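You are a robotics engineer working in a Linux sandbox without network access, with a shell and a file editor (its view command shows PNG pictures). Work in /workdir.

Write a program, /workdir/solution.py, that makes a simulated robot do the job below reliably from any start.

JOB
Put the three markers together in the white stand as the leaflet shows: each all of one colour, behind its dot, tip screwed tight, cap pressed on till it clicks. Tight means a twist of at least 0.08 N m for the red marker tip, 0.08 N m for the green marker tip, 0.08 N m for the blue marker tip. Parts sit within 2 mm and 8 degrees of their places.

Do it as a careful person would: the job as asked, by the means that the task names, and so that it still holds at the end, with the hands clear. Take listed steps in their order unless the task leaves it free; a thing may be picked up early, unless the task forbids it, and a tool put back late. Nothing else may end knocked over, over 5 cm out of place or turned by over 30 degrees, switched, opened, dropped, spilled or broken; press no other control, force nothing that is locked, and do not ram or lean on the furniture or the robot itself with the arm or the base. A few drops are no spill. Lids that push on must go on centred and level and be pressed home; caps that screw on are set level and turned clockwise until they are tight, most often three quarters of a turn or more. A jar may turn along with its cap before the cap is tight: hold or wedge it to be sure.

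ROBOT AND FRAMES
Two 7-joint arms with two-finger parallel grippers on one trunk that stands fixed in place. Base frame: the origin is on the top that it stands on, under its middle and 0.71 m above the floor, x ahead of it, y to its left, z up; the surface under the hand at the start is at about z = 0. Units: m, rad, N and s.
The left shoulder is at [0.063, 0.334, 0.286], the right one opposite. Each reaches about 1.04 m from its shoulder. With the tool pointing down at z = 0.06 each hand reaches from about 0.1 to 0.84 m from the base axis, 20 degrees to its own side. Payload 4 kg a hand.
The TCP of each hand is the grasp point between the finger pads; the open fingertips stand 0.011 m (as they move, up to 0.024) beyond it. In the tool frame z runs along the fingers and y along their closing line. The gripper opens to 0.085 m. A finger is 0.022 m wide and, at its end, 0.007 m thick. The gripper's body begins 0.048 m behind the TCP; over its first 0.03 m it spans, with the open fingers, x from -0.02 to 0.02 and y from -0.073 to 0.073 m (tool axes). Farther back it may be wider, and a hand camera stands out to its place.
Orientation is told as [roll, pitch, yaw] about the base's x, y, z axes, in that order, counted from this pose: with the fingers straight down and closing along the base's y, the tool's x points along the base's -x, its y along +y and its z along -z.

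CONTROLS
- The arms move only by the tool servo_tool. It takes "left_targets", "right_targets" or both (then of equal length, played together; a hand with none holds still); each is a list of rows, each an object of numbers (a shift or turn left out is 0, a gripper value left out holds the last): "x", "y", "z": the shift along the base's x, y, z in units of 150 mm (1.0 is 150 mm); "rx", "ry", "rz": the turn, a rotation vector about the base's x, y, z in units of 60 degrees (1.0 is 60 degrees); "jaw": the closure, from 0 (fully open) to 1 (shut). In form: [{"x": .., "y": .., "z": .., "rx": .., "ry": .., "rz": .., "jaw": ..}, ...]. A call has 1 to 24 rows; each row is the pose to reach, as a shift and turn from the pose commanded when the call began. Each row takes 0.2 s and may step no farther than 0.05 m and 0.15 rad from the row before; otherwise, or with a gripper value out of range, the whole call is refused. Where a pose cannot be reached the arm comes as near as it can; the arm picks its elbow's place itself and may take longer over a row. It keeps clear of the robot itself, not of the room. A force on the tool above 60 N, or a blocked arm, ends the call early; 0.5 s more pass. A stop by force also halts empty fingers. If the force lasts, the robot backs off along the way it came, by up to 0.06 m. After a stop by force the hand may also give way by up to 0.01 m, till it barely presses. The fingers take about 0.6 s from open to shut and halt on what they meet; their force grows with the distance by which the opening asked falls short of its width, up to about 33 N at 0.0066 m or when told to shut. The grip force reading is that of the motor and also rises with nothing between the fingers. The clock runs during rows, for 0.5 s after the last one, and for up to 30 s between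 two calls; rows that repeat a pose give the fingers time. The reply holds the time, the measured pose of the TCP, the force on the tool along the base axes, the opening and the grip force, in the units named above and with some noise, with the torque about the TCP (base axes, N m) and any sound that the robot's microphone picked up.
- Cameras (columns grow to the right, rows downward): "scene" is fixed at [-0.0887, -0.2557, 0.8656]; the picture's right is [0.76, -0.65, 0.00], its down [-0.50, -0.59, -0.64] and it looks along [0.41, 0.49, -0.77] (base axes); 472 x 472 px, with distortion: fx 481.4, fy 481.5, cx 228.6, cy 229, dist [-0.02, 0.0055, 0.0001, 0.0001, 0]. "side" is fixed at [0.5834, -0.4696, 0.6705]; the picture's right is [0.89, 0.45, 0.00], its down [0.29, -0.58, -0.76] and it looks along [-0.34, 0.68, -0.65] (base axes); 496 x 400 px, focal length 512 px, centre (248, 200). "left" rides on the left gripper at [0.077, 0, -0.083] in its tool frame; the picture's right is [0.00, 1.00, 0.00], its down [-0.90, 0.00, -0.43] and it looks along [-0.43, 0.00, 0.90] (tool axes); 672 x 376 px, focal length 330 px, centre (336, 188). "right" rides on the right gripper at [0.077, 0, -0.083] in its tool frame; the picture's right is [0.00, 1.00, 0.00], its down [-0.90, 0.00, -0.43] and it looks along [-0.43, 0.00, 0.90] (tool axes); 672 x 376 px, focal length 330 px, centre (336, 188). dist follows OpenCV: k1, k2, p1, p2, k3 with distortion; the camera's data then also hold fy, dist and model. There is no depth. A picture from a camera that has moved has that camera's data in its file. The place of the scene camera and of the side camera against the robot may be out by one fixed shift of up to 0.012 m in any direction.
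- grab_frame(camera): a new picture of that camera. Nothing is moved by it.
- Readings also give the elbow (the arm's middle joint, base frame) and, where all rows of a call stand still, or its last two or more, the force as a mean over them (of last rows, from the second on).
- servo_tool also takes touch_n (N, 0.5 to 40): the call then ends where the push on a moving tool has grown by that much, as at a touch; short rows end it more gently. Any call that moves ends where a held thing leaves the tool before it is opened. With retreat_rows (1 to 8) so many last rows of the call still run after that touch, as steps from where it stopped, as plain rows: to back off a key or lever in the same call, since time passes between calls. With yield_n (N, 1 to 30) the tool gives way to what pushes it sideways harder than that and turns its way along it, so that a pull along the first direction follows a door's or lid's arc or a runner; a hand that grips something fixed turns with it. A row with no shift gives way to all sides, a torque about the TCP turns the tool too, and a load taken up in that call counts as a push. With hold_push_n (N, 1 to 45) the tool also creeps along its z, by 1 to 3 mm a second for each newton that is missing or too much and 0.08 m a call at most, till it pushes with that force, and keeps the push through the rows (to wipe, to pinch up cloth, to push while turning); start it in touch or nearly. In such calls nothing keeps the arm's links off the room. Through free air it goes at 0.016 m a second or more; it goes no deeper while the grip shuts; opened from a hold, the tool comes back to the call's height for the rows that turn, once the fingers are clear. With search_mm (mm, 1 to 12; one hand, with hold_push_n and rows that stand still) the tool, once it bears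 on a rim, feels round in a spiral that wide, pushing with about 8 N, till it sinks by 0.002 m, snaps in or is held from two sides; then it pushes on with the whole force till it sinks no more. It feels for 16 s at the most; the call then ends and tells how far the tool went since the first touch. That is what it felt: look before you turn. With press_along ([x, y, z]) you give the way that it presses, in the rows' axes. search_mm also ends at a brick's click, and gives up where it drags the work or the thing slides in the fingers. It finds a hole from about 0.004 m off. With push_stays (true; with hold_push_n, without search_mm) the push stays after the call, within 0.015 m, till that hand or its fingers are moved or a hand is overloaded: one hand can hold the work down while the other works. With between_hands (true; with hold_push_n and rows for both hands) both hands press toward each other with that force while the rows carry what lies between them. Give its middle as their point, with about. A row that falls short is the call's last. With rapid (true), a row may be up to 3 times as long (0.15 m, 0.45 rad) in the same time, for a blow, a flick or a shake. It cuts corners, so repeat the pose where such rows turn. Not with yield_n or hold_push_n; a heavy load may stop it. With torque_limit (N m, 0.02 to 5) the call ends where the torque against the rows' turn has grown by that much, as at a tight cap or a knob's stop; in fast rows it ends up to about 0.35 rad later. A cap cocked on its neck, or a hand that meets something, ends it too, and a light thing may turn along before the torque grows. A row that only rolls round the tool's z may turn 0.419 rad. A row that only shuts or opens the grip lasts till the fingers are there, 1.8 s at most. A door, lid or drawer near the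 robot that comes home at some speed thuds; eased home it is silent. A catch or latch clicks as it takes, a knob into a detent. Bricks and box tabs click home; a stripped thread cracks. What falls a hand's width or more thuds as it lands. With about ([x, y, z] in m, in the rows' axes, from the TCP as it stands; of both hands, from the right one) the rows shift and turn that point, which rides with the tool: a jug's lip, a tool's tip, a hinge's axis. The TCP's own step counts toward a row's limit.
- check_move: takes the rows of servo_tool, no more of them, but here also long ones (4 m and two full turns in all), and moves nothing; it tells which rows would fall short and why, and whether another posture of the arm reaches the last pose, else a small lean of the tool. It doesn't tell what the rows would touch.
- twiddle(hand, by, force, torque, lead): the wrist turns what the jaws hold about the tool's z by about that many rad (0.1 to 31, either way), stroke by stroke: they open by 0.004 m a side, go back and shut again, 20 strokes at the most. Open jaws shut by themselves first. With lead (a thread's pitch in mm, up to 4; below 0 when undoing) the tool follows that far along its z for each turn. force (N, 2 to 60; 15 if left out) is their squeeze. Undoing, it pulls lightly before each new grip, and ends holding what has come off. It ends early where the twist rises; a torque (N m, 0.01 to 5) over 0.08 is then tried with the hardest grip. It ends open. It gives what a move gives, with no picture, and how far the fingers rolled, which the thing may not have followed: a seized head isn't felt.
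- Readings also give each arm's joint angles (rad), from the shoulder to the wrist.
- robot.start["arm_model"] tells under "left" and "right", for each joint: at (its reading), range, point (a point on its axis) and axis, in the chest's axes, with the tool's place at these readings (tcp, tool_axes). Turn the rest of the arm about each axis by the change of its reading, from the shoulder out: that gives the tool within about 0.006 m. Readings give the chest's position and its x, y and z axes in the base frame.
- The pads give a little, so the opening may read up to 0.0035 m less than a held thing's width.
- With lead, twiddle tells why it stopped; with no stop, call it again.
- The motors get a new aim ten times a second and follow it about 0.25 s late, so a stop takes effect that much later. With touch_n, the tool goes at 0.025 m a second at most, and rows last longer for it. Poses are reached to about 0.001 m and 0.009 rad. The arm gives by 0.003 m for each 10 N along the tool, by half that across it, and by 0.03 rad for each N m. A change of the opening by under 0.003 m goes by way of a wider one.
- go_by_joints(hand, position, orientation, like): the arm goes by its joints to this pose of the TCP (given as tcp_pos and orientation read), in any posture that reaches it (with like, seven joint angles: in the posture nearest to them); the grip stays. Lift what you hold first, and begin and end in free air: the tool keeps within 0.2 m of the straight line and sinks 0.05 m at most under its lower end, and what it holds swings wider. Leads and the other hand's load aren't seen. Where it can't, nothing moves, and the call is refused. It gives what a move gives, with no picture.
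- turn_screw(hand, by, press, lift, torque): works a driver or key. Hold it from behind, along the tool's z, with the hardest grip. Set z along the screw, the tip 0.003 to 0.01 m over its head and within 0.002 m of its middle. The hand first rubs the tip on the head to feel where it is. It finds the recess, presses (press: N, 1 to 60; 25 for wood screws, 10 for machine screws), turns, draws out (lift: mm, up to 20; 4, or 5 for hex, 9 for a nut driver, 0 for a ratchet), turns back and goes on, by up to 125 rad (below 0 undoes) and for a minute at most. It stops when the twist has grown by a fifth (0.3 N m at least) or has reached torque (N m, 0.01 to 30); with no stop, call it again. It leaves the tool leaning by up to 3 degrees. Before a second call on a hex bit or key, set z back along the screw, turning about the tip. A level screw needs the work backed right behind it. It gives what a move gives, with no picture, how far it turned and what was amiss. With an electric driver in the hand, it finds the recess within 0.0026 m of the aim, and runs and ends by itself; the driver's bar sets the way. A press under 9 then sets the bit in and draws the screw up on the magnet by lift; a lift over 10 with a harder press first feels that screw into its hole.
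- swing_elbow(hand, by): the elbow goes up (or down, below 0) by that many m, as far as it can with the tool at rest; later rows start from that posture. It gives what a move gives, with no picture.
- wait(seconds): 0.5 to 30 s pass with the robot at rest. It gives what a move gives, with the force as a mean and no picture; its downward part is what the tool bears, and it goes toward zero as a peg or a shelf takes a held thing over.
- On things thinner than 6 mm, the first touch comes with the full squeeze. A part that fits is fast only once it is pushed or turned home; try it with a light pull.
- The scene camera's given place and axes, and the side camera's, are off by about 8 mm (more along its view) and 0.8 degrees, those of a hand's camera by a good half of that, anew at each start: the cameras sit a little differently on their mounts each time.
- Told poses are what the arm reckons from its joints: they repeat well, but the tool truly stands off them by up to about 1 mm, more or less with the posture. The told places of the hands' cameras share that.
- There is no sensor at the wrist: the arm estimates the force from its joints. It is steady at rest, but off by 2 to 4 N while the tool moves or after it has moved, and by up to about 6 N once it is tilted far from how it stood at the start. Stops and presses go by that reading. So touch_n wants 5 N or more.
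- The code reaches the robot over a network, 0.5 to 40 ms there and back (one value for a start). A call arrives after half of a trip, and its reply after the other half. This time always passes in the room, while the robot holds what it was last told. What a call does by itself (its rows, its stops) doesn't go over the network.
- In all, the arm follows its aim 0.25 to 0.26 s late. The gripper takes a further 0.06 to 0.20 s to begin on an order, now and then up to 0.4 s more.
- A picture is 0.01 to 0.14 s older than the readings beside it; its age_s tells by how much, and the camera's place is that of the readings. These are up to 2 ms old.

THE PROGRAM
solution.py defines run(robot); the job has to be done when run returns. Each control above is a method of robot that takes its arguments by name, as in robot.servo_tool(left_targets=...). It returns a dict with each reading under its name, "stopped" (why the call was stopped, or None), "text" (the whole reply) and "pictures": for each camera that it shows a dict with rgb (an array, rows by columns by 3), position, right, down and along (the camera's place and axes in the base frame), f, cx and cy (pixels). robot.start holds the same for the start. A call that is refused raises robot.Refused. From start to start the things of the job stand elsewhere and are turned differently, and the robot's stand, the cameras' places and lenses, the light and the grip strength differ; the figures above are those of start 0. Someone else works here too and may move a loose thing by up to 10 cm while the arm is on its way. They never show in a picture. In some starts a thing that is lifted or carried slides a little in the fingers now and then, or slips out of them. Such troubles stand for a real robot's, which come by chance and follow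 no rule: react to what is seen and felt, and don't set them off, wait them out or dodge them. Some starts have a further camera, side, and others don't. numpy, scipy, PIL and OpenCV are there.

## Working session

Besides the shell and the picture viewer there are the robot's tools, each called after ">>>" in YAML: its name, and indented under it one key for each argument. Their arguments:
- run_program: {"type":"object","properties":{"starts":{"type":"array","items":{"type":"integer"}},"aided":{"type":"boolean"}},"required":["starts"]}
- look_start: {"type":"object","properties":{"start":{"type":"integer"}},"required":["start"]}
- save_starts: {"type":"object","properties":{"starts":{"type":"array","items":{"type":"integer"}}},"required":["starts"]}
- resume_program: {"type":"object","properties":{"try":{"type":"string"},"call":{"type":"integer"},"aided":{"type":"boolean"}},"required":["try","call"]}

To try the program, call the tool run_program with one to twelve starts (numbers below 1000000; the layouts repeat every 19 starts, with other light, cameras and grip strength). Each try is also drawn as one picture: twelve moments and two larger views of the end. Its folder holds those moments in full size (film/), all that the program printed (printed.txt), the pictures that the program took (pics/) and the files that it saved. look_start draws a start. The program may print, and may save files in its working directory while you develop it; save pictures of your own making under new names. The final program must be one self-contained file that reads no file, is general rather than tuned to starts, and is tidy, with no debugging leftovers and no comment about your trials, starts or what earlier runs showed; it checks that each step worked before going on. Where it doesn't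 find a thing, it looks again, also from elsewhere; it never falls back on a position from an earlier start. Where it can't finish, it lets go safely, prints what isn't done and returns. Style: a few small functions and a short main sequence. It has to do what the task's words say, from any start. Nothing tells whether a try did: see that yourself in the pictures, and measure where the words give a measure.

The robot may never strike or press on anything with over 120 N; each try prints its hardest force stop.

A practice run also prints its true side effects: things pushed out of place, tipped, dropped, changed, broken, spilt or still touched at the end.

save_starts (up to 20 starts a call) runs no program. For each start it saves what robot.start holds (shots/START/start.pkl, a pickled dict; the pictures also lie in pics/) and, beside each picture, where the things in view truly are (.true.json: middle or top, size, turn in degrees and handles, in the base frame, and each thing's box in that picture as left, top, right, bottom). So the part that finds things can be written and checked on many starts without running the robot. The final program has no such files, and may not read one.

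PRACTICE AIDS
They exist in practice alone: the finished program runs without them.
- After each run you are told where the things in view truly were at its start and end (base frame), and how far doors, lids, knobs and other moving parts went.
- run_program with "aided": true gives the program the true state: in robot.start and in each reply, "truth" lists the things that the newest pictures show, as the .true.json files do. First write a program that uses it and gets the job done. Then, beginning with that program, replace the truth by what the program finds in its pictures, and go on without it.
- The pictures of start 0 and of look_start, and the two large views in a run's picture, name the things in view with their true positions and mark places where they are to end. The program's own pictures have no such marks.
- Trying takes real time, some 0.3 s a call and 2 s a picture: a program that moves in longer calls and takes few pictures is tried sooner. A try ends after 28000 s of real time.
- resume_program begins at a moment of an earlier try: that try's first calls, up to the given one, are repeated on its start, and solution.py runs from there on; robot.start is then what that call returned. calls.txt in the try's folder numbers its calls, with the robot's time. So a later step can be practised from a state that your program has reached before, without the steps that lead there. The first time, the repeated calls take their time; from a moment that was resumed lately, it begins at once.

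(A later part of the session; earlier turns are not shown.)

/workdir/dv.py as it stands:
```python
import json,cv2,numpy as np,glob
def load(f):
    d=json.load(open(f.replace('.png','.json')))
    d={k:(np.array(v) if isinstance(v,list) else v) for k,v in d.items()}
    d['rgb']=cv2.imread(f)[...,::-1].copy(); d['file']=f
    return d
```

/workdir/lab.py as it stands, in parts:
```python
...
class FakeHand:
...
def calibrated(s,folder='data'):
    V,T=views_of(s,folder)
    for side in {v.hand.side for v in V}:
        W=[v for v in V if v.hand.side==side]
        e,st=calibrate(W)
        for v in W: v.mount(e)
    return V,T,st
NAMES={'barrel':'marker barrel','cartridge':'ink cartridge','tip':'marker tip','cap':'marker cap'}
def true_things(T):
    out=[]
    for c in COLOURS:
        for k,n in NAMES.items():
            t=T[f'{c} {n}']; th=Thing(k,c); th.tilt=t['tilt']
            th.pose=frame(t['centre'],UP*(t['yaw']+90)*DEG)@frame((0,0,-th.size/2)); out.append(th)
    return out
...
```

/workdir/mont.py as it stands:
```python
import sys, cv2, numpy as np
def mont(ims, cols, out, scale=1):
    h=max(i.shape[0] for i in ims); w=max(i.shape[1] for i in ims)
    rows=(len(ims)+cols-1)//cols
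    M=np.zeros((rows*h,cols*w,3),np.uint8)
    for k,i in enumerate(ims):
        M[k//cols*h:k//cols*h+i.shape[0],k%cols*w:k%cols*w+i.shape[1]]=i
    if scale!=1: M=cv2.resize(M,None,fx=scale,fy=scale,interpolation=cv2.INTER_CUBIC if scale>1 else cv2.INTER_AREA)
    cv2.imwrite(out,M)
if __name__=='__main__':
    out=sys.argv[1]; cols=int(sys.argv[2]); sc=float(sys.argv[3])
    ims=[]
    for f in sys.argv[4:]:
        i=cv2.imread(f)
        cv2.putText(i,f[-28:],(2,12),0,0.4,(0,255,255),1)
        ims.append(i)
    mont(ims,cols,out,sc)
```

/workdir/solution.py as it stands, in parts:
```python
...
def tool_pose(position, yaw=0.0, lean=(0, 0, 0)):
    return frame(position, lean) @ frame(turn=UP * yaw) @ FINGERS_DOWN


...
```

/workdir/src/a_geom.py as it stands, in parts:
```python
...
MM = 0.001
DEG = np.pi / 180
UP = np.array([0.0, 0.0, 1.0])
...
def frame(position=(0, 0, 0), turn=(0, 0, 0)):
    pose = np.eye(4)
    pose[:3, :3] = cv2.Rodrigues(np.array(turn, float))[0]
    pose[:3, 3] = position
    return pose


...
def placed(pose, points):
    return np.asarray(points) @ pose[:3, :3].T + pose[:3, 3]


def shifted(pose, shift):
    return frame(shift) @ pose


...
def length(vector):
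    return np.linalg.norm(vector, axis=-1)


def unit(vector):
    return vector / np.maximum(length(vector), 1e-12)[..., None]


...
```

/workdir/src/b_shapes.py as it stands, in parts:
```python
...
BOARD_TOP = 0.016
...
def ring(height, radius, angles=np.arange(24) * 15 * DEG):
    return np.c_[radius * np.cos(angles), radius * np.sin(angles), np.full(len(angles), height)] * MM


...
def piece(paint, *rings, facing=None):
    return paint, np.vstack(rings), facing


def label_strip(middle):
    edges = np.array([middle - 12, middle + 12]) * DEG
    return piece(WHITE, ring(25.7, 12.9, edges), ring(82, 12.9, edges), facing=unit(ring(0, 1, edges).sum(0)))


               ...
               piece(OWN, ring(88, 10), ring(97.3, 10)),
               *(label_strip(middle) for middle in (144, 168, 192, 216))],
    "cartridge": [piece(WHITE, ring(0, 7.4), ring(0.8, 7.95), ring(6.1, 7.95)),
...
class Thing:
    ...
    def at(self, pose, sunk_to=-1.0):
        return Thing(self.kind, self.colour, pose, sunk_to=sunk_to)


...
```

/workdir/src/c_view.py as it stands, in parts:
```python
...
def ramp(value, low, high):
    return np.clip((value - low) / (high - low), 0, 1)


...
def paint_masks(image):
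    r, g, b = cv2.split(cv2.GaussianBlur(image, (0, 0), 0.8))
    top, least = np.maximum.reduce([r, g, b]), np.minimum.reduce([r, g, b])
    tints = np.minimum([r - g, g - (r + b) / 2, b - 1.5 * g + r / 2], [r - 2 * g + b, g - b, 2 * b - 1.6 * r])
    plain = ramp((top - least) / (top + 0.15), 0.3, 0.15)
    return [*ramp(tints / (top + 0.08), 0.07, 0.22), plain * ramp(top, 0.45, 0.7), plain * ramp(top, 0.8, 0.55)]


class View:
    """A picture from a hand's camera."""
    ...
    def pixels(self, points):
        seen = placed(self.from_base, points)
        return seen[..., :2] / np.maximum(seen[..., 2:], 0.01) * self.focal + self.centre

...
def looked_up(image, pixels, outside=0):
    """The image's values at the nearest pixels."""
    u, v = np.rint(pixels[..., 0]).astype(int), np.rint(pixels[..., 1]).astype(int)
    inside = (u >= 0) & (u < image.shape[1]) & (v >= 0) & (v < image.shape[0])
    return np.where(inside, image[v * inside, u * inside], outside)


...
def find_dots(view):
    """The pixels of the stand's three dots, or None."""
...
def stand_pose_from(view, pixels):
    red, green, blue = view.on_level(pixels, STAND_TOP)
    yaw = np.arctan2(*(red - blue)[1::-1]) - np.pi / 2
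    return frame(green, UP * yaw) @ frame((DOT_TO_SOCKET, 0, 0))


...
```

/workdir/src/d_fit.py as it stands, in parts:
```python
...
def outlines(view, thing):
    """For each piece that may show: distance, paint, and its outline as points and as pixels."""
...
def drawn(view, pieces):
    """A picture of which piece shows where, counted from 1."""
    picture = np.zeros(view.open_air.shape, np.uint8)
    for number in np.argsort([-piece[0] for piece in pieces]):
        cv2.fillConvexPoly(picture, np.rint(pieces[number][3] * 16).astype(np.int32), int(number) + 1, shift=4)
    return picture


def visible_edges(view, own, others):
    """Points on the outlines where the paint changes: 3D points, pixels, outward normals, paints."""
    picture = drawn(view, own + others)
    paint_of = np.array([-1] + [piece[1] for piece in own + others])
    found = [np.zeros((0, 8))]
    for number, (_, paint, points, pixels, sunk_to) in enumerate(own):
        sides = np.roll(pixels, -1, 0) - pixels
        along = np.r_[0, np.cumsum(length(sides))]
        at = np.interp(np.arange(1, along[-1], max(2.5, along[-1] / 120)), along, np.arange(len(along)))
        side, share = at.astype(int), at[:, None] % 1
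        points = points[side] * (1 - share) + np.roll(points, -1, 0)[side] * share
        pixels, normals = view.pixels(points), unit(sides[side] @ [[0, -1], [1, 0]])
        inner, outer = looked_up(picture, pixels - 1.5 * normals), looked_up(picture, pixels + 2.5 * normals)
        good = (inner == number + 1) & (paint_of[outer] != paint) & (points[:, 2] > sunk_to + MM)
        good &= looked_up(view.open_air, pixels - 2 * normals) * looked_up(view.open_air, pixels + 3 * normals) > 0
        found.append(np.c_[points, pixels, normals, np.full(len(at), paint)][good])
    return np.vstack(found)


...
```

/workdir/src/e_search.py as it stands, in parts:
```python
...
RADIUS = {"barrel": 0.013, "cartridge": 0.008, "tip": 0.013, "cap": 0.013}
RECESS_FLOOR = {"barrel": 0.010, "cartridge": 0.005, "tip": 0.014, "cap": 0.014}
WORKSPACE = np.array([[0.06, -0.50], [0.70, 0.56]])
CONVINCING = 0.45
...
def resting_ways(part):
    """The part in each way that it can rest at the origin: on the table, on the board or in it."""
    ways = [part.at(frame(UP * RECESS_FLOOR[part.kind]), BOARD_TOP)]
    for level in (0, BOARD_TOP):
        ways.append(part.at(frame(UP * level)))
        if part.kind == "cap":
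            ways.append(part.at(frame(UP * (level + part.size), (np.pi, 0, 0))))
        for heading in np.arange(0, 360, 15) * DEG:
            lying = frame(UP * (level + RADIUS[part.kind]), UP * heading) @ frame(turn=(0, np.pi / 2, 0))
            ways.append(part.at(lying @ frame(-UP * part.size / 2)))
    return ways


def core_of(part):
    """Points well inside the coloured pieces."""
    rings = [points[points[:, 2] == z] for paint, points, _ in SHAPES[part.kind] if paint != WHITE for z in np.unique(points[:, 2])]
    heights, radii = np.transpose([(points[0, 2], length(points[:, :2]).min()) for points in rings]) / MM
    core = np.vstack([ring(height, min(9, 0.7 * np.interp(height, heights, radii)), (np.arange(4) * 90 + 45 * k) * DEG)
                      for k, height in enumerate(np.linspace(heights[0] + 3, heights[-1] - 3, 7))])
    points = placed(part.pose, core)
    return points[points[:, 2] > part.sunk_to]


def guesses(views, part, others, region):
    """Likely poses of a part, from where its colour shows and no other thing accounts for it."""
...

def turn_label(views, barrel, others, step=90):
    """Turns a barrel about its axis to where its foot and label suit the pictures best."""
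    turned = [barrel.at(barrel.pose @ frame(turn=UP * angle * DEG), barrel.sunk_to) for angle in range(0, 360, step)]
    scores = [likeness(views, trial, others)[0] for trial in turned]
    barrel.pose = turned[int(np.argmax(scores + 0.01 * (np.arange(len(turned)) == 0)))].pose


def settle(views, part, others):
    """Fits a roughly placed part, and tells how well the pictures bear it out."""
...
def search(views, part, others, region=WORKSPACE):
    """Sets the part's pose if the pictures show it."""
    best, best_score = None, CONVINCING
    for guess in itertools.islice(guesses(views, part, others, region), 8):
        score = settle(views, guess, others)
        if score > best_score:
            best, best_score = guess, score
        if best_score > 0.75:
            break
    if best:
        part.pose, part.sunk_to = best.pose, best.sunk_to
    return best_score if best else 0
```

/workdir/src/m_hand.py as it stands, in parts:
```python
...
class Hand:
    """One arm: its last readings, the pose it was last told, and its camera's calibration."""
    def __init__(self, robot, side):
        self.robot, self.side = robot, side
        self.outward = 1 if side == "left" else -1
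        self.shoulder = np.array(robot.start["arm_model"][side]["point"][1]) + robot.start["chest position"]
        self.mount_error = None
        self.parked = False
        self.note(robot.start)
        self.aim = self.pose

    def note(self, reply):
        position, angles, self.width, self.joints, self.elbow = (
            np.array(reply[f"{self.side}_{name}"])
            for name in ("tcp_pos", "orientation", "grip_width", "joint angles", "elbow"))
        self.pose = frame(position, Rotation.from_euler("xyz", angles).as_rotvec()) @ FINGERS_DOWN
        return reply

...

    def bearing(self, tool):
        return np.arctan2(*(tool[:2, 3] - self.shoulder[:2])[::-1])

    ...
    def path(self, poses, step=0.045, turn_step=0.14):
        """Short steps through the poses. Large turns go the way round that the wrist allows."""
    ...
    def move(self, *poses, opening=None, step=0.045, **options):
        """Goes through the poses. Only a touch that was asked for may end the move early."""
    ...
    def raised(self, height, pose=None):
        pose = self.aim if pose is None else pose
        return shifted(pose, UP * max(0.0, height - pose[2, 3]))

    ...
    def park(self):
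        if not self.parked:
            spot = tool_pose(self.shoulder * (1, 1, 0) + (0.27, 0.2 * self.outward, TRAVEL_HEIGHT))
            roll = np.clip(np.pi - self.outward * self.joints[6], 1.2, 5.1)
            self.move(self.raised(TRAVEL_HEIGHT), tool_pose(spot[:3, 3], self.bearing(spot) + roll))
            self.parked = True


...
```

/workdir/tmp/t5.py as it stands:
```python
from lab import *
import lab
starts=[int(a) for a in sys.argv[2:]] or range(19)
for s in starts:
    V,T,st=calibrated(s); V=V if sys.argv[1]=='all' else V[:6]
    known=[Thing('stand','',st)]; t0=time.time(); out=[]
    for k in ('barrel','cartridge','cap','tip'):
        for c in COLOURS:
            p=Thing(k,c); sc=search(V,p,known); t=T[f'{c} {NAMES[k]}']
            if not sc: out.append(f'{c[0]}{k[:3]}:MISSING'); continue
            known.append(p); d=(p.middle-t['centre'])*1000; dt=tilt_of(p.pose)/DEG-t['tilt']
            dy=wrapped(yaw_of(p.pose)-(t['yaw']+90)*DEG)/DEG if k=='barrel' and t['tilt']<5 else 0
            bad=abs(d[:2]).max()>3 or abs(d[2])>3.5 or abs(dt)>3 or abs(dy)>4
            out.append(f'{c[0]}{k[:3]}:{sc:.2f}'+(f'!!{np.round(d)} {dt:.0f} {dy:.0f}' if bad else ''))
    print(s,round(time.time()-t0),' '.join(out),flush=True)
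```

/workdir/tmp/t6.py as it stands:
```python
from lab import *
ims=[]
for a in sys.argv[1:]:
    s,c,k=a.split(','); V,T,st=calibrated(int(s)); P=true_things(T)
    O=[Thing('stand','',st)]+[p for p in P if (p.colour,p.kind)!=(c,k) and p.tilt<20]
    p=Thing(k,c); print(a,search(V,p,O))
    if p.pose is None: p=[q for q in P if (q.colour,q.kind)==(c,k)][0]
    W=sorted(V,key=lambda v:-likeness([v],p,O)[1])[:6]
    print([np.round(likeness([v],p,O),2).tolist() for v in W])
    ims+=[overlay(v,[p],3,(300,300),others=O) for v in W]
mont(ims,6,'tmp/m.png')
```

View /workdir/tmp/m.png

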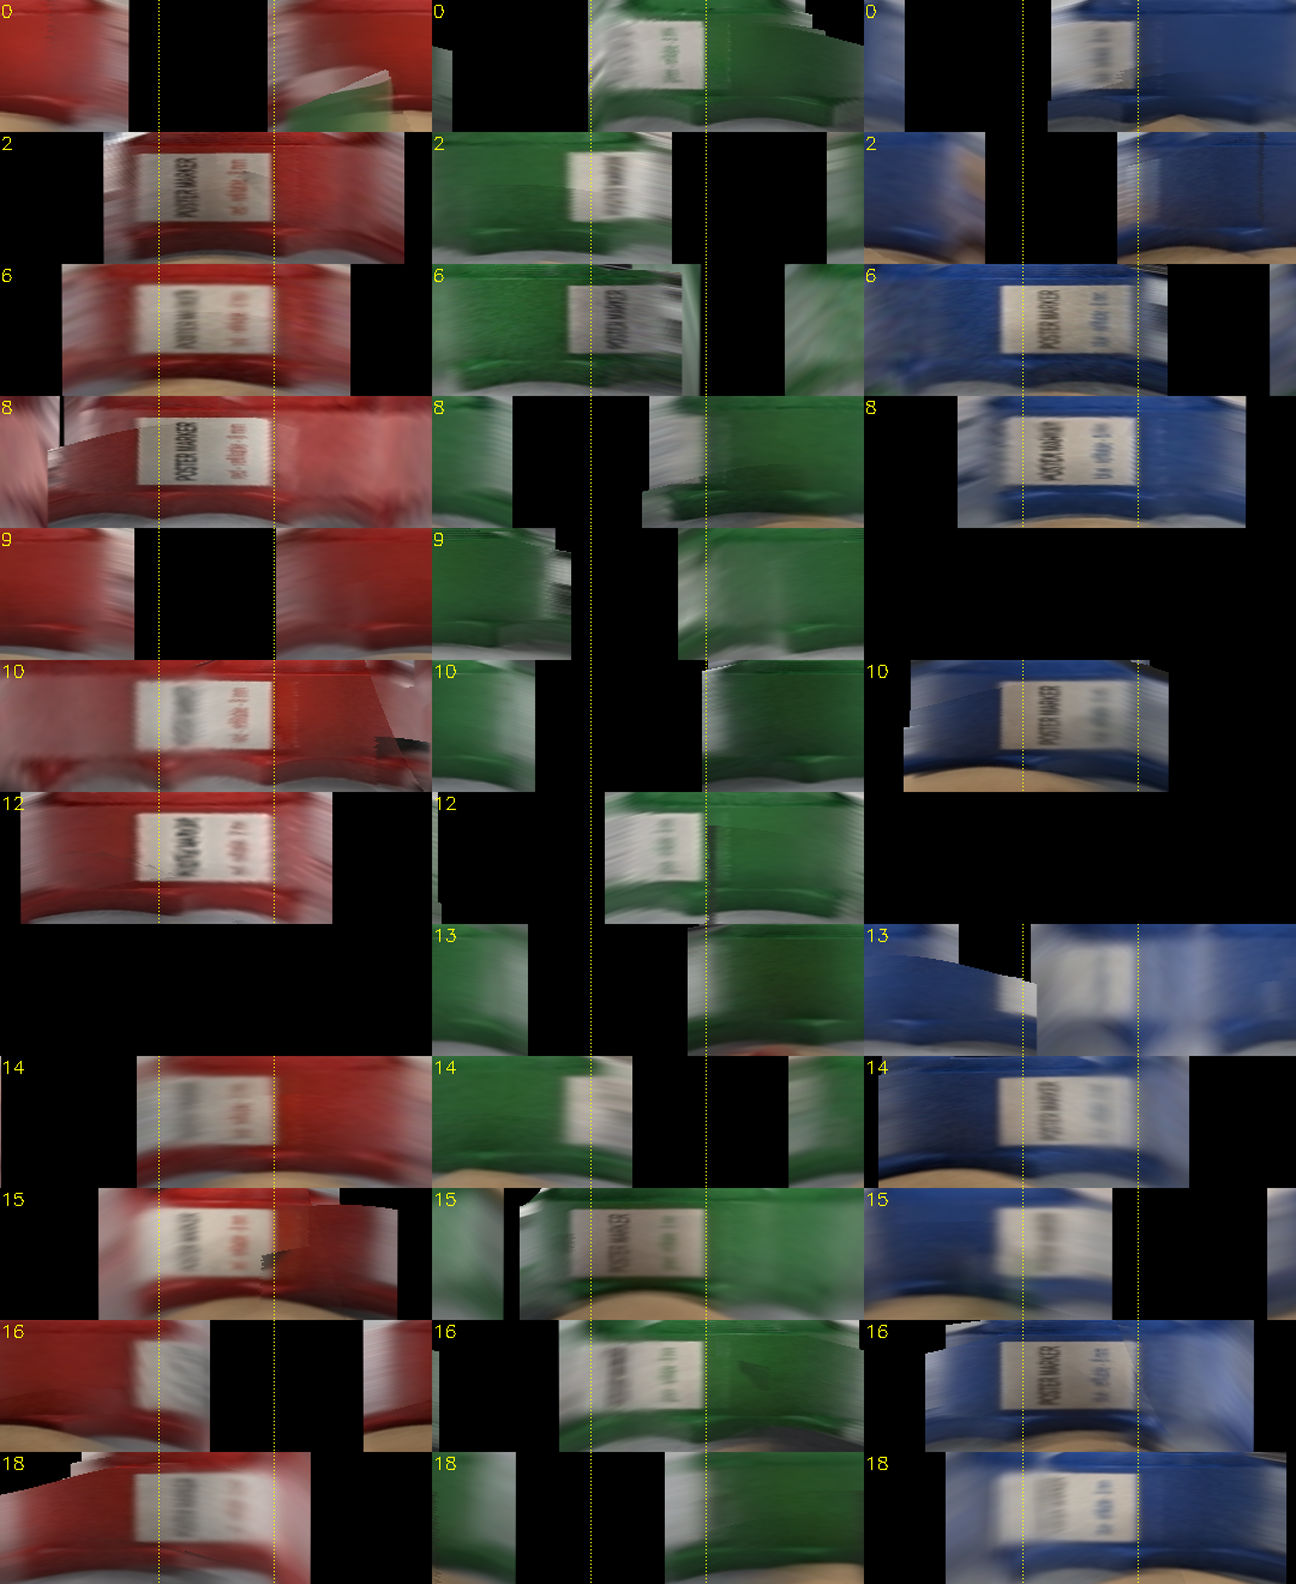

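```bash
cd /workdir && python3 - <<'E'
p='src/b_shapes.py'; s=open(p).read()
s=s.replace("""def label_strip(middle):
    edges = np.array([middle - 12, middle + 12]) * DEG
""","""def label_strip(first):
    edges = np.array([first, first + 28.25]) * DEG
""").replace("*(label_strip(middle) for middle in (144, 168, 192, 216))","*(label_strip(113.5 + 28.25 * k) for k in range(4))")
open(p,'w').write(s)
p='src/d_fit.py'; s=open(p).read()
s=s.replace("""        inner, outer = looked_up(picture, pixels - 1.5 * normals), looked_up(picture, pixels + 2.5 * normals)
        good = (inner == number + 1) & (paint_of[outer] != paint) & (points[:, 2] > sunk_to + MM)
        good &= looked_up(view.open_air, pixels - 2 * normals) * looked_up(view.open_air, pixels + 3 * normals) > 0
""","""        across = pixels + np.array([-1.5, 1.6, 3])[:, None, None] * normals
        showing = looked_up(picture, across)
        good = (showing[0] == number + 1) & (paint_of[showing[1:]] != paint).all(0)
        good &= looked_up(view.open_air, across).all(0) & (points[:, 2] > sunk_to + MM)
""")
open(p,'w').write(s)
p='src/e_search.py'; s=open(p).read()
s=s.replace("""RECESS_FLOOR = {"barrel": 0.010, "cartridge": 0.005, "tip": 0.014, "cap": 0.014}
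""","")
s=s.replace("""    ways = [part.at(frame(UP * RECESS_FLOOR[part.kind]), BOARD_TOP)]
    for level in (0, BOARD_TOP):
""","""    ways = {"cartridge": [part.at(frame(UP * 0.005), BOARD_TOP)], "barrel": [part.at(frame(UP * 0.010))]}.get(part.kind, [])
    for level in (0, BOARD_TOP):
""")
open(p,'w').write(s)
E
export OMP_NUM_THREADS=1; (python3 tmp/t5.py all 0 1 2 3 4 5 6 7 8 9 > tmp/a.txt & python3 tmp/t5.py all 10 11 12 13 14 15 16 17 18 > tmp/b.txt; wait); cat tmp/a.txt tmp/b.txt | awk '{printf "%s %s ",$1,$2; for(i=3;i<=NF;i++){ if($i ~ /:0\.[789][0-9]$/) continue; printf "%s ",$i}; print ""}'
cat > tmp/t8.py <<'E'
from lab import *
for a in sys.argv[1:]:
    s,c,k=a.split(','); V,T,st=calibrated(int(s)); P=true_things(T)
    O=[Thing('stand','',st)]+[p for p in P if p.kind=='barrel' and p.tilt<20 and k!='barrel']
    p=Thing(k,c); print(a,T[f'{c} {NAMES[k]}']['centre'])
    for g in itertools.islice(guesses(V,p,O,WORKSPACE),8):
        m=g.middle; ax=g.pose[:3,2].copy(); sc=settle(V,g,O); print('  ',m,ax,g.sunk_to,round(sc,2),g.middle)
E
python3 tmp/t8.py 0,blue,cap 3,blue,cartridge
```

```text
0 7 rbar:0.68 bcar:0.69 bcap:MISSING 
1 5 bcar:0.63 rcap:0.66 
2 6 
3 6 bcar:MISSING 
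4 6 rcap:0.68 
5 8 gbar:0.58 bcar:0.54 rcap:0.65 btip:0.67 
6 5 bcar:0.65 
7 8 
8 7 bcar:0.68 
9 8 bcar:0.56 rcap:0.68 
10 6 bbar:0.60 bcar:0.67 
11 8 bcap:MISSING 
12 6 bcar:0.61 
13 5 bcar:0.59 
14 7 gbar:0.82!![ 0. -0. -4.] 0 -1 bcar:0.64 
15 12 rbar:0.61 gbar:0.56 bbar:0.61 bcar:0.69 
16 9 bbar:0.64 
17 9 gcar:0.69 bcar:0.65 bcap:0.65 
18 6 bcar:0.64 rcap:0.66 
0,blue,cap [0.225, -0.036, 0.035]
   [0.344 0.352 0.013] [-1.  0.  0.] -1.0 0.11 [0.348 0.359 0.004]
   [0.344 0.352 0.013] [1. 0. 0.] -1.0 0.08 [0.354 0.357 0.003]
   [0.348 0.356 0.013] [-0.707 -0.707  0.   ] -1.0 0.19 [0.347 0.357 0.011]
   [0.348 0.356 0.013] [0.707 0.707 0.   ] -1.0 0.06 [0.35  0.36  0.011]
   [0.328 0.34  0.029] [-1.  0.  0.] -1.0 0.09 [0.325 0.339 0.036]
   [0.328 0.34  0.029] [1. 0. 0.] -1.0 0.06 [0.329 0.346 0.022]
   [0.312 0.352 0.013] [-0.966 -0.259  0.   ] -1.0 0.1 [0.319 0.36  0.004]
   [0.312 0.352 0.013] [0.966 0.259 0.   ] -1.0 0.05 [0.315 0.359 0.004]
3,blue,cartridge [0.377, -0.022, 0.049]
   [ 0.232 -0.064  0.044] [0. 0. 1.] -1.0 0.08 [ 0.232 -0.061  0.042]
   [0.224 0.104 0.044] [0. 0. 1.] -1.0 0.16 [0.224 0.101 0.05 ]
   [0.34  0.316 0.008] [-1.  0.  0.] -1.0 0.24 [0.33  0.312 0.013]
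   [0.34  0.316 0.008] [1. 0. 0.] -1.0 0.24 [0.33  0.312 0.013]
   [0.32  0.316 0.008] [1. 0. 0.] -1.0 0.16 [0.317 0.313 0.014]
   [0.32  0.316 0.008] [-1.  0.  0.] -1.0 0.16 [0.317 0.313 0.014]
   [ 0.248 -0.056  0.024] [0.707 0.707 0.   ] -1.0 0.09 [ 0.249 -0.053  0.032]
   [ 0.248 -0.056  0.024] [-0.707 -0.707  0.   ] -1.0 0.09 [ 0.249 -0.053  0.032]
```

```bash
cd /workdir && python3 - <<'E'
p='src/e_search.py'; s=open(p).read()
a=s.index('def core_of('); b=s.index('def turn_label(')
s=s[:a]+'''def skin_of(part):
    """Points just under the coloured sides of a part, and the ways that they face."""
    profile = np.array([(point[2], length(point[:2])) for paint, points, _ in SHAPES[part.kind] if paint == OWN for point in points])
    heights = np.linspace(profile[0, 0] + 0.004, profile[-1, 0] - 0.004, 8)
    outward = np.array([ring(0, 1, (np.arange(4) * 90 + 30 * k) * DEG) / MM for k in range(8)])
    radii = np.minimum(np.interp(heights, *profile.T), RADIUS[part.kind]) - 0.002
    points = placed(part.pose, outward * radii[:, None, None] + UP * heights[:, None, None])
    return points[points[..., 2] > part.sunk_to], outward[points[..., 2] > part.sunk_to] @ part.pose[:3, :3].T


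def unexplained(view, colour, others):
    """Where a colour shows that no other thing accounts for; NaN where something hides the view."""
    pieces = [piece for other in others for piece in outlines(view, other)]
    same = np.array([0] + [piece[1] == PAINTS.index(colour) for piece in pieces], np.uint8)[drawn(view, pieces)]
    mask = np.where(cv2.dilate(same, np.ones((5, 5))), 0.2, view.masks[PAINTS.index(colour)])
    return np.where(view.open_air, mask, np.nan)


def guesses(views, part, others, region):
    """The likeliest poses of a part, by how much of its skin shows its colour."""
    masks = [unexplained(view, part.colour, others) for view in views]

    def coloured_share(points, outward):
        hits = weights = 0
        for view, mask in zip(views, masks):
            values = looked_up(mask, view.pixels(points), np.nan)
            weight = np.maximum((unit(view.eye - points) * outward).sum(-1), 0) * np.isfinite(values)
            hits, weights = hits + (weight * np.nan_to_num(values)).sum(-1), weights + weight.sum(-1)
        return hits / (weights + 0.03 * points.shape[1])

    grid = np.mgrid[region[0, 0]:region[1, 0]:0.004, region[0, 1]:region[1, 1]:0.004, 0:1].reshape(3, -1).T
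    promise = np.max([coloured_share(grid[:, None] + UP * height, UP) for height in (0.012, 0.024, 0.036)], axis=0)
    grid, promise = grid[np.argsort(-promise)], -np.sort(-promise)
    ways, ranking = resting_ways(part), []
    for number, way in enumerate(ways):
        spots = grid[promise > 0.15][:3000] if abs(way.pose[2, 2]) > 0.5 else grid[promise > 0.5][:500]
        points, outward = skin_of(way)
        ranking.append(np.c_[coloured_share(spots[:, None] + points, outward), spots,
                             np.tile([number, *way.pose[:3, 2]], (len(spots), 1))])
    ranking = np.vstack(ranking)
    while len(ranking) and ranking[:, 0].max() > 0.35:
        best = ranking[ranking[:, 0].argmax()]
        way = ways[int(best[4])]
        yield part.at(shifted(way.pose, best[1:4]), way.sunk_to)
        ranking = ranking[(length(ranking[:, 1:4] - best[1:4]) > 0.02) | (ranking[:, 5:] @ best[5:] < 0.7)]


'''+s[b:]
s=s.replace("region), 8)","region), 10)")
open(p,'w').write(s)
E
cat > tmp/run5.sh <<'E'
export OMP_NUM_THREADS=1; (python3 tmp/t5.py $1 0 1 2 3 4 5 6 7 8 9 > tmp/a.txt & python3 tmp/t5.py $1 10 11 12 13 14 15 16 17 18 > tmp/b.txt; wait); cat tmp/a.txt tmp/b.txt | awk '{printf "%s %ss ",$1,$2; for(i=3;i<=NF;i++){ if($i ~ /:0\.(6[5-9]|[789][0-9])$/) continue; printf "%s ",$i}; printf " | "}'; echo
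E
bash tmp/run5.sh all; bash tmp/run5.sh survey;  python3 tmp/t6.py 5,green,barrel 0,red,barrel 15,green,barrel 5,blue,cartridge
```

```text
0 11s  | 1 10s  | 2 10s  | 3 10s  | 4 9s  | 5 15s gbar:0.58 bcar:0.64  | 6 10s  | 7 13s  | 8 11s  | 9 13s  | 10 12s bbar:0.60  | 11 13s  | 12 10s  | 13 10s  | 14 12s gbar:0.82!![ 0. -0. -4.] 0 -1  | 15 19s rbar:0.60 gbar:0.56 bbar:0.61  | 16 18s bbar:0.64  | 17 16s  | 18 11s  | 
0 7s bcap:0.64  | 1 7s bcar:0.64  | 2 7s rcap:0.55  | 3 7s bcap:0.86!![ 1. -1. -0.] -3 0 btip:0.79!![-0. -1. -1.] 3 0  | 4 8s gbar:0.77!![ 1. -0. -1.] 0 -89 bcap:0.58 btip:0.81!![ 0. -2. 3.] 3 0  | 5 13s gbar:0.64 rcap:0.51!![ 149. -126. -3.] 167 0 rtip:MISSING gtip:0.72!![-0. 1. -1.] 3 0  | 6 7s rcap:0.55  | 7 8s rcap:0.47!![ 167. -122. -7.] 168 0 rtip:MISSING  | 8 8s btip:0.75!![ 1. 2. -5.] -1 0  | 9 8s gbar:0.82!![ 2. -1. -4.] 1 -2 rcap:0.61  | 10 8s bbar:0.61  | 11 10s gbar:0.66!![-0. 3. -1.] 4 1 bbar:0.74!![-1. 0. -1.] 0 -85 rcap:0.49 bcap:0.54  | 12 7s bcap:0.57  | 13 7s rcap:0.64  | 14 8s gbar:0.83!![-0. -0. -4.] 0 -1 rcap:0.62 btip:0.81!![-1. -0. -2.] 3 0  | 15 13s rbar:0.61 rcar:0.87!![-0. 0. 4.] 0 0 gcar:0.84!![0. 0. 4.] 1 0 bcar:0.71!![-1. 0. 4.] 0 0 rcap:0.61!![0. 1. 4.] 1 0 bcap:0.52!![ 21. 179. -16.] 166 0 rtip:0.87!![-1. 0. 4.] 2 0 gtip:0.76!![-1. -0. 4.] 2 0 btip:MISSING  | 16 10s  | 17 7s bcap:0.61 gtip:0.78!![ 1. -1. -3.] 5 0  | 18 7s rcap:0.58 btip:0.79!![-1. 0. -1.] 3 0  | 
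5,green,barrel 0.6585738397860521
[[0.71, 57.0], [0.73, 56.0], [0.81, 53.0], [0.55, 53.0], [0.67, 47.0], [0.6, 45.0]]
0,red,barrel 0.8697507924917056
[[0.71, 61.0], [0.94, 60.0], [0.92, 51.0], [0.89, 50.0], [0.93, 48.0], [0.95, 45.0]]
15,green,barrel 0.55804838335293
[[0.71, 103.0], [0.47, 88.0], [0.58, 57.0], [0.62, 52.0], [0.34, 51.0], [0.69, 46.0]]
5,blue,cartridge 0.6411685077312573
[[0.83, 44.0], [0.77, 34.0], [0.69, 32.0], [0.5, 31.0], [0.69, 23.0], [0.67, 19.0]]
```

View /workdir/tmp/m.png

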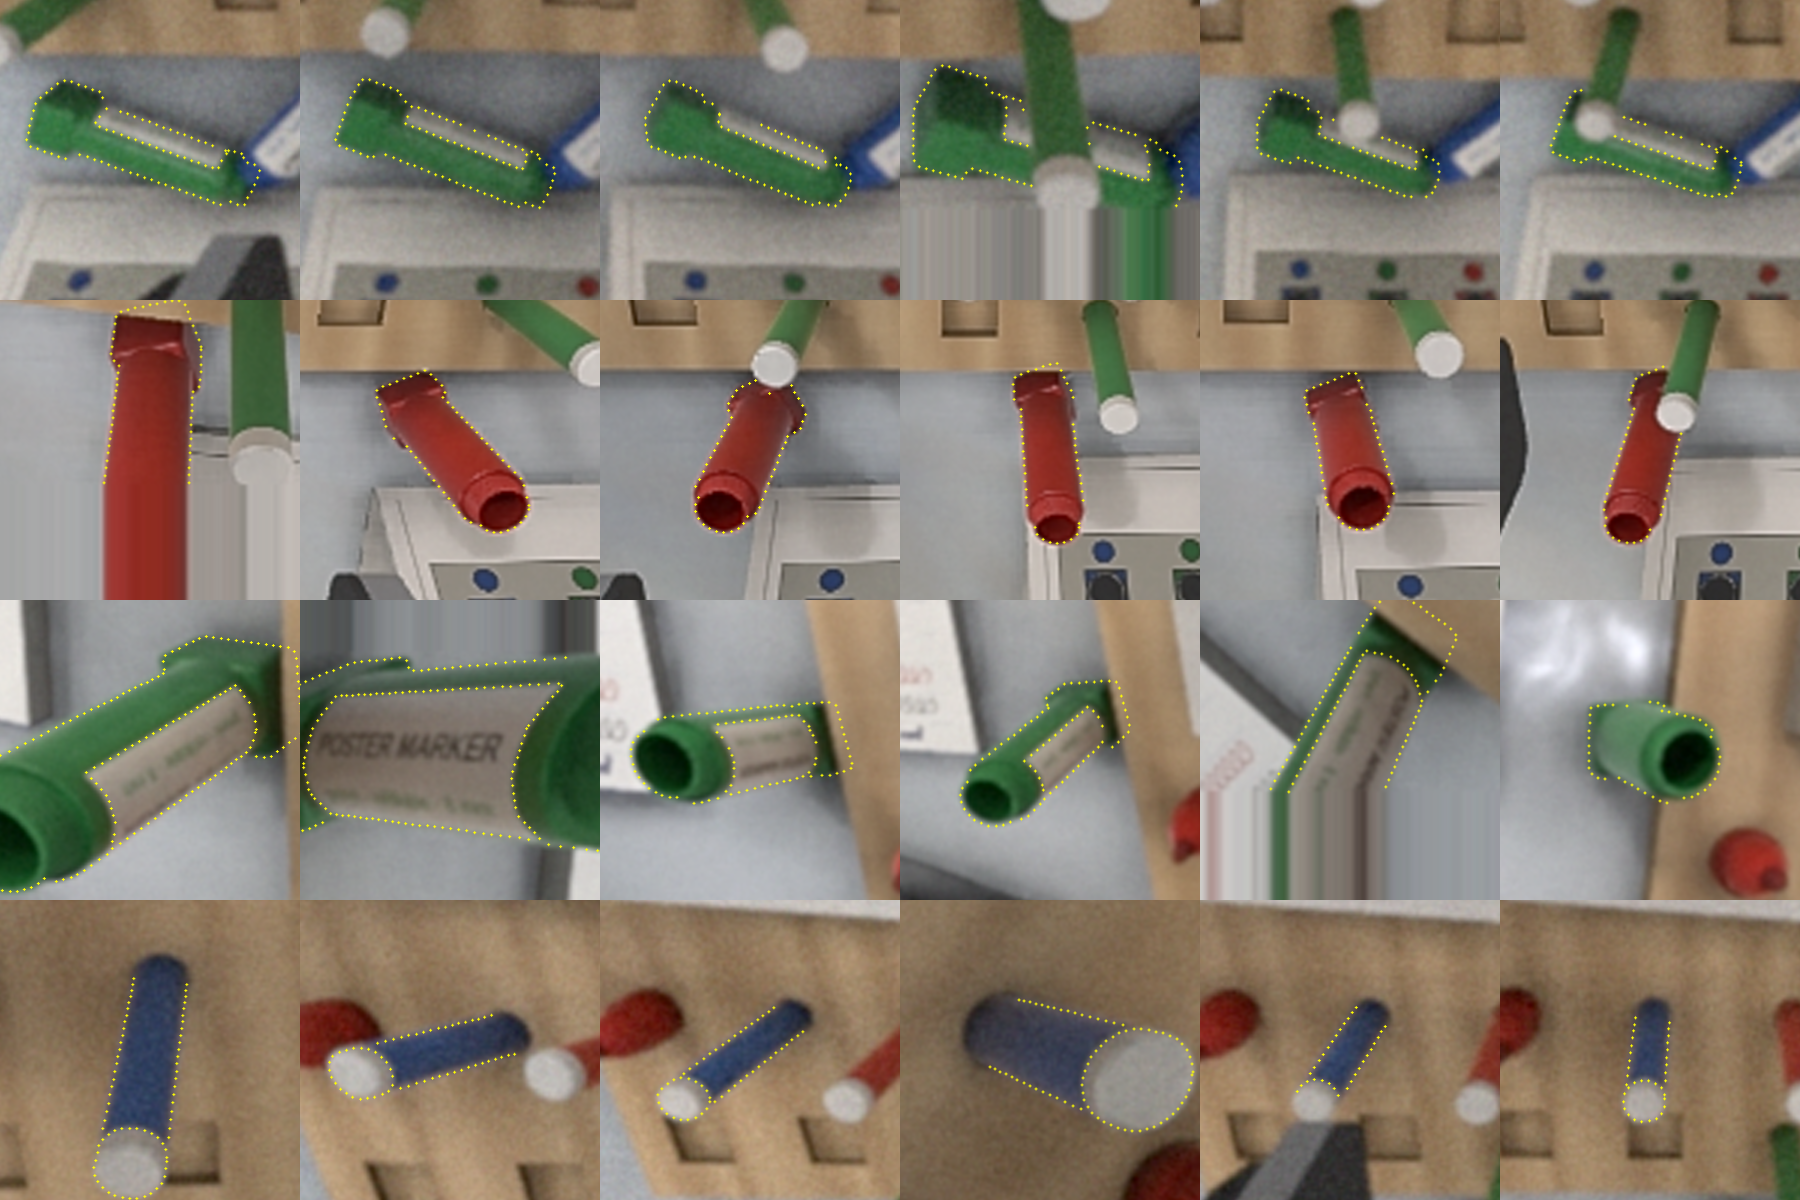

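```bash
cd /workdir && python3 - <<'E'
p='src/c_view.py'; s=open(p).read()
s=s.replace("plain = ramp((top - least) / (top + 0.15), 0.3, 0.15)","plain = ramp((top - least) / (top + 0.15), 0.38, 0.24)").replace("plain * ramp(top, 0.45, 0.7)","plain * ramp(top, 0.35, 0.6)")
open(p,'w').write(s)
p='src/m_hand.py'; s=open(p).read()
s=s.replace("self.mount_error = None","self.mount_error = np.eye(4)")
s=s.replace('''    def bearing(self, tool):''','''    def look(self):
        self.note(self.robot.wait(seconds=0.5))
        return View(self, self.robot.grab_frame(camera=self.side)["pictures"][self.side])

    def rolled_at(self, position, roll, pitch=0):
        """A pose with the wrist rolled so many degrees outward, and the fingers pitched forward."""
        yaw = self.bearing(frame(position)) + self.outward * roll * DEG
        return tool_pose(position, yaw) @ frame(turn=(0, -pitch * DEG, 0))

    def bearing(self, tool):''')
open(p,'w').write(s)
E
cat > src/dev.py <<'E'

# DEV
import pickle, time
_meta=[]; _truth={}
def dlog(*a):
    with open('log.txt','a') as f: print(*a,file=f)
def dev_wrap(robot):
    for name in ('servo_tool','twiddle','swing_elbow','go_by_joints','check_move'):
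        def make(name,f):
            def g(**kw):
                h=kw.get('hand') or ('left' if 'left_targets' in kw else 'right')
                try: r=f(**kw)
                except Exception as e:
                    dlog('      . REFUSED',name,h,e); raise
                extra=[l[:200] for l in r['text'].split('\n') if not l.startswith(('left_','right_','chest','time_s','right joints','left joints'))]
                opts={k:v for k,v in kw.items() if not k.endswith('targets') and k!='hand'}
                if name=='check_move': dlog('      . check',h,extra)
                else: dlog('      .',name.replace('servo_tool','mv'),h[0],r['time_s'],r[h+'_tcp_pos'],[round(a/DEG) for a in r[h+'_orientation']],'F',r[h+'_wrist_force'],'w',r[h+'_grip_width'],'j',*[round(j,1) for j in r[h+'_joint angles']],opts or '',extra or '')
                return r
            return g
        setattr(robot,name,make(name,getattr(robot,name)))
    grab=robot.grab_frame
    def grab_frame(**kw):
        r=grab(**kw); _truth.update({t['name']:t for t in r.get('truth',[])}); _truth['_now']=r.get('truth',[]); return r
    robot.grab_frame=grab_frame
    init=View.__init__
    def view_init(self,hand,picture):
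        init(self,hand,picture); self.number=len(_meta)
        _meta.append(dict({k:v for k,v in picture.items() if k!='rgb'},side=hand.side,pose=hand.pose,width=hand.width,mount=hand.mount_error,truth=_truth.get('_now',[])))
        pickle.dump(_meta,open('meta.pkl','wb')); dlog('      . view',self.number)
    View.__init__=view_init
E
cat > exp.py <<'E'
def run(robot):
    dev_wrap(robot)
    L,R=Hand(robot,'left'),Hand(robot,'right')
    for hand,other in ((L,R),(R,L)):
        other.park(); hand.parked=False
        hand.move(hand.raised(0.33),opening=0.085)
        views=[]
        for x,y,z,pitch in ((0.38,0.25,0.33,0),(0.2,0.25,0.33,0),(0.2,0.06,0.33,0),(0.38,0.06,0.33,0),(0.42,0.12,0.38,40)):
            pose=hand.rolled_at((x,y*hand.outward,z),42,pitch)
            for side in (-1,1):
                hand.move(pose@frame((0,side*0.022,0))); views.append(hand.look())
        st=[stand_pose_from(v,d) for v in views if (d:=find_dots(v)) is not None]
        if not st: print('no stand'); continue
        c=st[-1][:3,3]
        hand.move(hand.rolled_at((c[0],c[1],0.3),50))
        for roll,h,pitch in ((50,0.17,0),(120,0.17,-20),(190,0.17,0),(260,0.15,0)):
            hand.move(hand.rolled_at((c[0],c[1],h),roll,pitch)); views.append(hand.look())
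E
cat >> lab.py <<'E'
def run_views(folder):
    M=pickle.load(open(folder+'/meta.pkl','rb')); fs=[f for f in sorted(glob.glob(folder+'/pics/*.png'),key=lambda f:int(os.path.basename(f).split('_')[0])) if not os.path.basename(f).startswith('000_')]
    H={}; V=[]; T={}
    for d,f in zip(M,fs[-len(M):]):
        h=H.setdefault(d['side'],FakeHand(d['side'])); h.pose=d['pose']; h.width=d['width']; h.mount_error=d['mount']
        d=dict(d,rgb=cv2.imread(f)[...,::-1]); v=View(h,d); v.rgb=d['rgb']; v.file=f; v.truth={t['name']:t for t in d['truth']}; V.append(v); T.update(v.truth)
    return V,T
E
cat > build.sh <<'E'
cat src/[a-w]_*.py src/dev.py exp.py > solution.py && python3 -c "import ast;ast.parse(open('solution.py').read())"
E
sh build.sh
```

```text
(no output)
```

>>> run_program:
  starts: [5,12,15,17]
  aided: true

```text
start 5: the program ran to its end; ended at 95 s after 91 calls; force stops 0; side effects: none; picture: runs/010_start5/film.png
truly, at the start (base frame, m): marker stand middle [0.287, -0.09, 0.029], turned -94.0 degrees; red marker barrel middle [0.326, -0.236, 0.049], turned 99.0 degrees; red ink cartridge middle [0.377, -0.058, 0.049], turned -90.0 degrees; green marker barrel middle [0.529, -0.053, 0.013], turned 66.0 degrees; green ink cartridge middle [0.445, -0.058, 0.049], turned -90.0 degrees; blue marker barrel middle [0.508, 0.031, 0.013], turned -135.0 degrees; blue ink cartridge middle [0.377, -0.122, 0.049], turned -90.0 degrees; red marker tip middle [0.377, -0.186, 0.038], turned -90.0 degrees; red marker cap middle [0.225, -0.058, 0.035], turned -90.0 degrees; green marker tip middle [0.225, -0.122, 0.038], turned -90.0 degrees; green marker cap middle [0.377, 0.006, 0.035], turned -90.0 degrees; blue marker tip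 middle [0.225, 0.006, 0.038], turned -90.0 degrees; blue marker cap middle [0.225, -0.186, 0.035], turned -90.0 degrees; marker leaflet middle [0.654, 0.092, 0.133], turned -91.0 degrees; phone stand middle [0.452, -0.323, 0.037], turned -114.0 degrees; olive gel pen cap middle [0.446, 0.067, 0.004], turned 86.0 degrees
truly, at the end (base frame, m): marker stand middle [0.287, -0.09, 0.029], turned -94.0 degrees; red marker barrel middle [0.326, -0.236, 0.049], turned 99.0 degrees; red ink cartridge middle [0.377, -0.058, 0.049], turned -90.0 degrees; green marker barrel middle [0.529, -0.053, 0.013], turned 66.0 degrees; green ink cartridge middle [0.445, -0.058, 0.049], turned -90.0 degrees; blue marker barrel middle [0.508, 0.031, 0.013], turned -135.0 degrees; blue ink cartridge middle [0.377, -0.122, 0.049], turned -90.0 degrees; red marker tip middle [0.377, -0.186, 0.038], turned -90.0 degrees; red marker cap middle [0.225, -0.058, 0.035], turned -90.0 degrees; green marker tip middle [0.225, -0.122, 0.038], turned -90.0 degrees; green marker cap middle [0.377, 0.006, 0.035], turned -90.0 degrees; blue marker tip middle [0.225, 0.006, 0.038], turned -90.0 degrees; blue marker cap middle [0.225, -0.186, 0.035], turned -90.0 degrees; marker work board middle [0.335, -0.09, 0.008], turned -90.0 degrees; frosted gel pen cap middle [0.369, 0.087, 0.004], turned -102.0 degrees; rollerball cap middle [0.304, 0.108, 0.005], turned 12.0 degrees

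start 12: the program ran to its end; ended at 92 s after 91 calls; force stops 0; side effects: none; picture: runs/010_start12/film.png
truly, at the start (base frame, m): marker stand middle [0.249, 0.11, 0.029], turned -90.0 degrees; red marker barrel middle [0.459, -0.026, 0.049], turned -67.0 degrees; red ink cartridge middle [0.327, 0.142, 0.049], turned -90.0 degrees; green marker barrel middle [0.401, 0.294, 0.049], turned -112.0 degrees; green ink cartridge middle [0.395, 0.142, 0.049], turned -90.0 degrees; blue marker barrel middle [0.336, 0.348, 0.013], turned -94.0 degrees; blue ink cartridge middle [0.327, 0.078, 0.049], turned -90.0 degrees; red marker tip middle [0.319, -0.001, 0.04], turned -129.0 degrees; red marker cap middle [0.17, 0.123, 0.037], turned 137.0 degrees; green marker tip middle [0.175, 0.078, 0.038], turned -90.0 degrees; green marker cap middle [0.316, 0.199, 0.037], turned 5.0 degrees; blue marker tip middle [0.175, 0.206, 0.038], turned -90.0 degrees; blue marker cap middle [0.175, 0.014, 0.035], turned -90.0 degrees; long grey twin marker cap middle [0.313, 0.427, 0.012], turned -88.0 degrees; blue gel pen cap middle [0.3, 0.415, 0.009], turned -89.0 degrees; long red twin marker cap middle [0.312, 0.434, 0.005], turned -88.0 degrees
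truly, at the end (base frame, m): marker stand middle [0.249, 0.11, 0.029], turned -90.0 degrees; red marker barrel middle [0.459, -0.026, 0.049], turned -67.0 degrees; red ink cartridge middle [0.327, 0.142, 0.049], turned -90.0 degrees; green marker barrel middle [0.401, 0.294, 0.049], turned -112.0 degrees; green ink cartridge middle [0.395, 0.142, 0.049], turned -90.0 degrees; blue marker barrel middle [0.336, 0.348, 0.013], turned -94.0 degrees; blue ink cartridge middle [0.327, 0.078, 0.049], turned -90.0 degrees; red marker tip middle [0.319, -0.001, 0.04], turned -129.0 degrees; red marker cap middle [0.17, 0.123, 0.037], turned 137.0 degrees; green marker tip middle [0.175, 0.078, 0.038], turned -90.0 degrees; green marker cap middle [0.316, 0.199, 0.037], turned 5.0 degrees; blue marker tip middle [0.175, 0.206, 0.038], turned -90.0 degrees; blue marker cap middle [0.175, 0.014, 0.035], turned -90.0 degrees; marker work board middle [0.285, 0.11, 0.008], turned -90.0 degrees; frosted gel pen cap middle [0.319, 0.287, 0.004], turned -102.0 degrees; rollerball cap middle [0.254, 0.308, 0.005], turned 12.0 degrees

start 15: the program ran to its end; ended at 90 s after 90 calls; force stops 0; side effects: none; picture: runs/010_start15/film.png
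truly, at the start (base frame, m): marker stand middle [0.299, 0.11, 0.029], turned -90.0 degrees; red marker barrel middle [0.261, 0.258, 0.049], turned -31.0 degrees; red ink cartridge middle [0.377, 0.142, 0.049], turned -90.0 degrees; green marker barrel middle [0.332, -0.036, 0.049], turned -176.0 degrees; green ink cartridge middle [0.445, 0.142, 0.049], turned -90.0 degrees; blue marker barrel middle [0.502, 0.175, 0.049], turned 28.0 degrees; blue ink cartridge middle [0.377, 0.078, 0.049], turned -90.0 degrees; red marker tip middle [0.377, 0.014, 0.038], turned -90.0 degrees; red marker cap middle [0.214, 0.155, 0.037], turned -118.0 degrees; green marker tip middle [0.225, 0.078, 0.038], turned -90.0 degrees; green marker cap middle [0.377, 0.206, 0.035], turned -90.0 degrees; blue marker tip middle [0.225, 0.206, 0.038], turned -90.0 degrees; blue marker cap middle [0.205, 0.03, 0.037], turned -163.0 degrees; phone stand middle [0.452, -0.123, 0.037], turned -114.0 degrees; olive gel pen cap middle [0.45, 0.264, 0.004], turned 81.0 degrees; marker leaflet middle [0.66, 0.31, 0.133], turned -88.0 degrees
truly, at the end (base frame, m): marker stand middle [0.299, 0.11, 0.029], turned -90.0 degrees; red marker barrel middle [0.261, 0.258, 0.049], turned -31.0 degrees; red ink cartridge middle [0.377, 0.142, 0.049], turned -90.0 degrees; green marker barrel middle [0.332, -0.036, 0.049], turned -176.0 degrees; green ink cartridge middle [0.445, 0.142, 0.049], turned -90.0 degrees; blue marker barrel middle [0.502, 0.175, 0.049], turned 28.0 degrees; blue ink cartridge middle [0.377, 0.078, 0.049], turned -90.0 degrees; red marker tip middle [0.377, 0.014, 0.038], turned -90.0 degrees; red marker cap middle [0.214, 0.155, 0.037], turned -118.0 degrees; green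 marker tip middle [0.225, 0.078, 0.038], turned -90.0 degrees; green marker cap middle [0.377, 0.206, 0.035], turned -90.0 degrees; blue marker tip middle [0.225, 0.206, 0.038], turned -90.0 degrees; blue marker cap middle [0.205, 0.03, 0.037], turned -163.0 degrees; marker work board middle [0.335, 0.11, 0.008], turned -90.0 degrees; frosted gel pen cap middle [0.369, 0.287, 0.004], turned -102.0 degrees; rollerball cap middle [0.304, 0.308, 0.005], turned 12.0 degrees

start 17: the program ran to its end; ended at 88 s after 90 calls; force stops 0; side effects: none; picture: runs/010_start17/film.png
truly, at the start (base frame, m): marker stand middle [0.249, 0.06, 0.029], turned -90.0 degrees; red marker barrel middle [0.198, -0.062, 0.029], turned 168.0 degrees; red ink cartridge middle [0.327, 0.092, 0.049], turned -90.0 degrees; green marker barrel middle [0.319, -0.125, 0.049], turned -59.0 degrees; green ink cartridge middle [0.395, 0.092, 0.049], turned -90.0 degrees; blue marker barrel middle [0.453, 0.075, 0.049], turned -123.0 degrees; blue ink cartridge middle [0.327, 0.028, 0.049], turned -90.0 degrees; red marker tip middle [0.327, -0.036, 0.038], turned -90.0 degrees; red marker cap middle [0.182, 0.107, 0.037], turned -2.0 degrees; green marker tip middle [0.175, 0.028, 0.038], turned -90.0 degrees; green marker cap middle [0.327, 0.156, 0.035], turned -90.0 degrees; blue marker tip middle [0.175, 0.156, 0.038], turned -90.0 degrees; blue marker cap middle [0.171, -0.022, 0.037], turned -104.0 degrees; phone stand middle [0.402, -0.173, 0.037], turned -114.0 degrees; flask lid middle [0.717, -0.088, 0.147], turned -90.0 degrees; marker leaflet middle [0.603, 0.182, 0.133], turned -92.0 degrees
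truly, at the end (base frame, m): marker stand middle [0.249, 0.06, 0.029], turned -90.0 degrees; red marker barrel middle [0.198, -0.062, 0.029], turned 168.0 degrees; red ink cartridge middle [0.327, 0.092, 0.049], turned -90.0 degrees; green marker barrel middle [0.319, -0.125, 0.049], turned -59.0 degrees; green ink cartridge middle [0.395, 0.092, 0.049], turned -90.0 degrees; blue marker barrel middle [0.453, 0.075, 0.049], turned -123.0 degrees; blue ink cartridge middle [0.327, 0.028, 0.049], turned -90.0 degrees; red marker tip middle [0.327, -0.036, 0.038], turned -90.0 degrees; red marker cap middle [0.182, 0.107, 0.037], turned -2.0 degrees; green marker tip middle [0.175, 0.028, 0.038], turned -90.0 degrees; green marker cap middle [0.327, 0.156, 0.035], turned -90.0 degrees; blue marker tip middle [0.175, 0.156, 0.038], turned -90.0 degrees; blue marker cap middle [0.171, -0.022, 0.037], turned -104.0 degrees; marker work board middle [0.285, 0.06, 0.008], turned -90.0 degrees; frosted gel pen cap middle [0.319, 0.237, 0.004], turned -102.0 degrees; rollerball cap middle [0.254, 0.258, 0.005], turned 12.0 degrees
```

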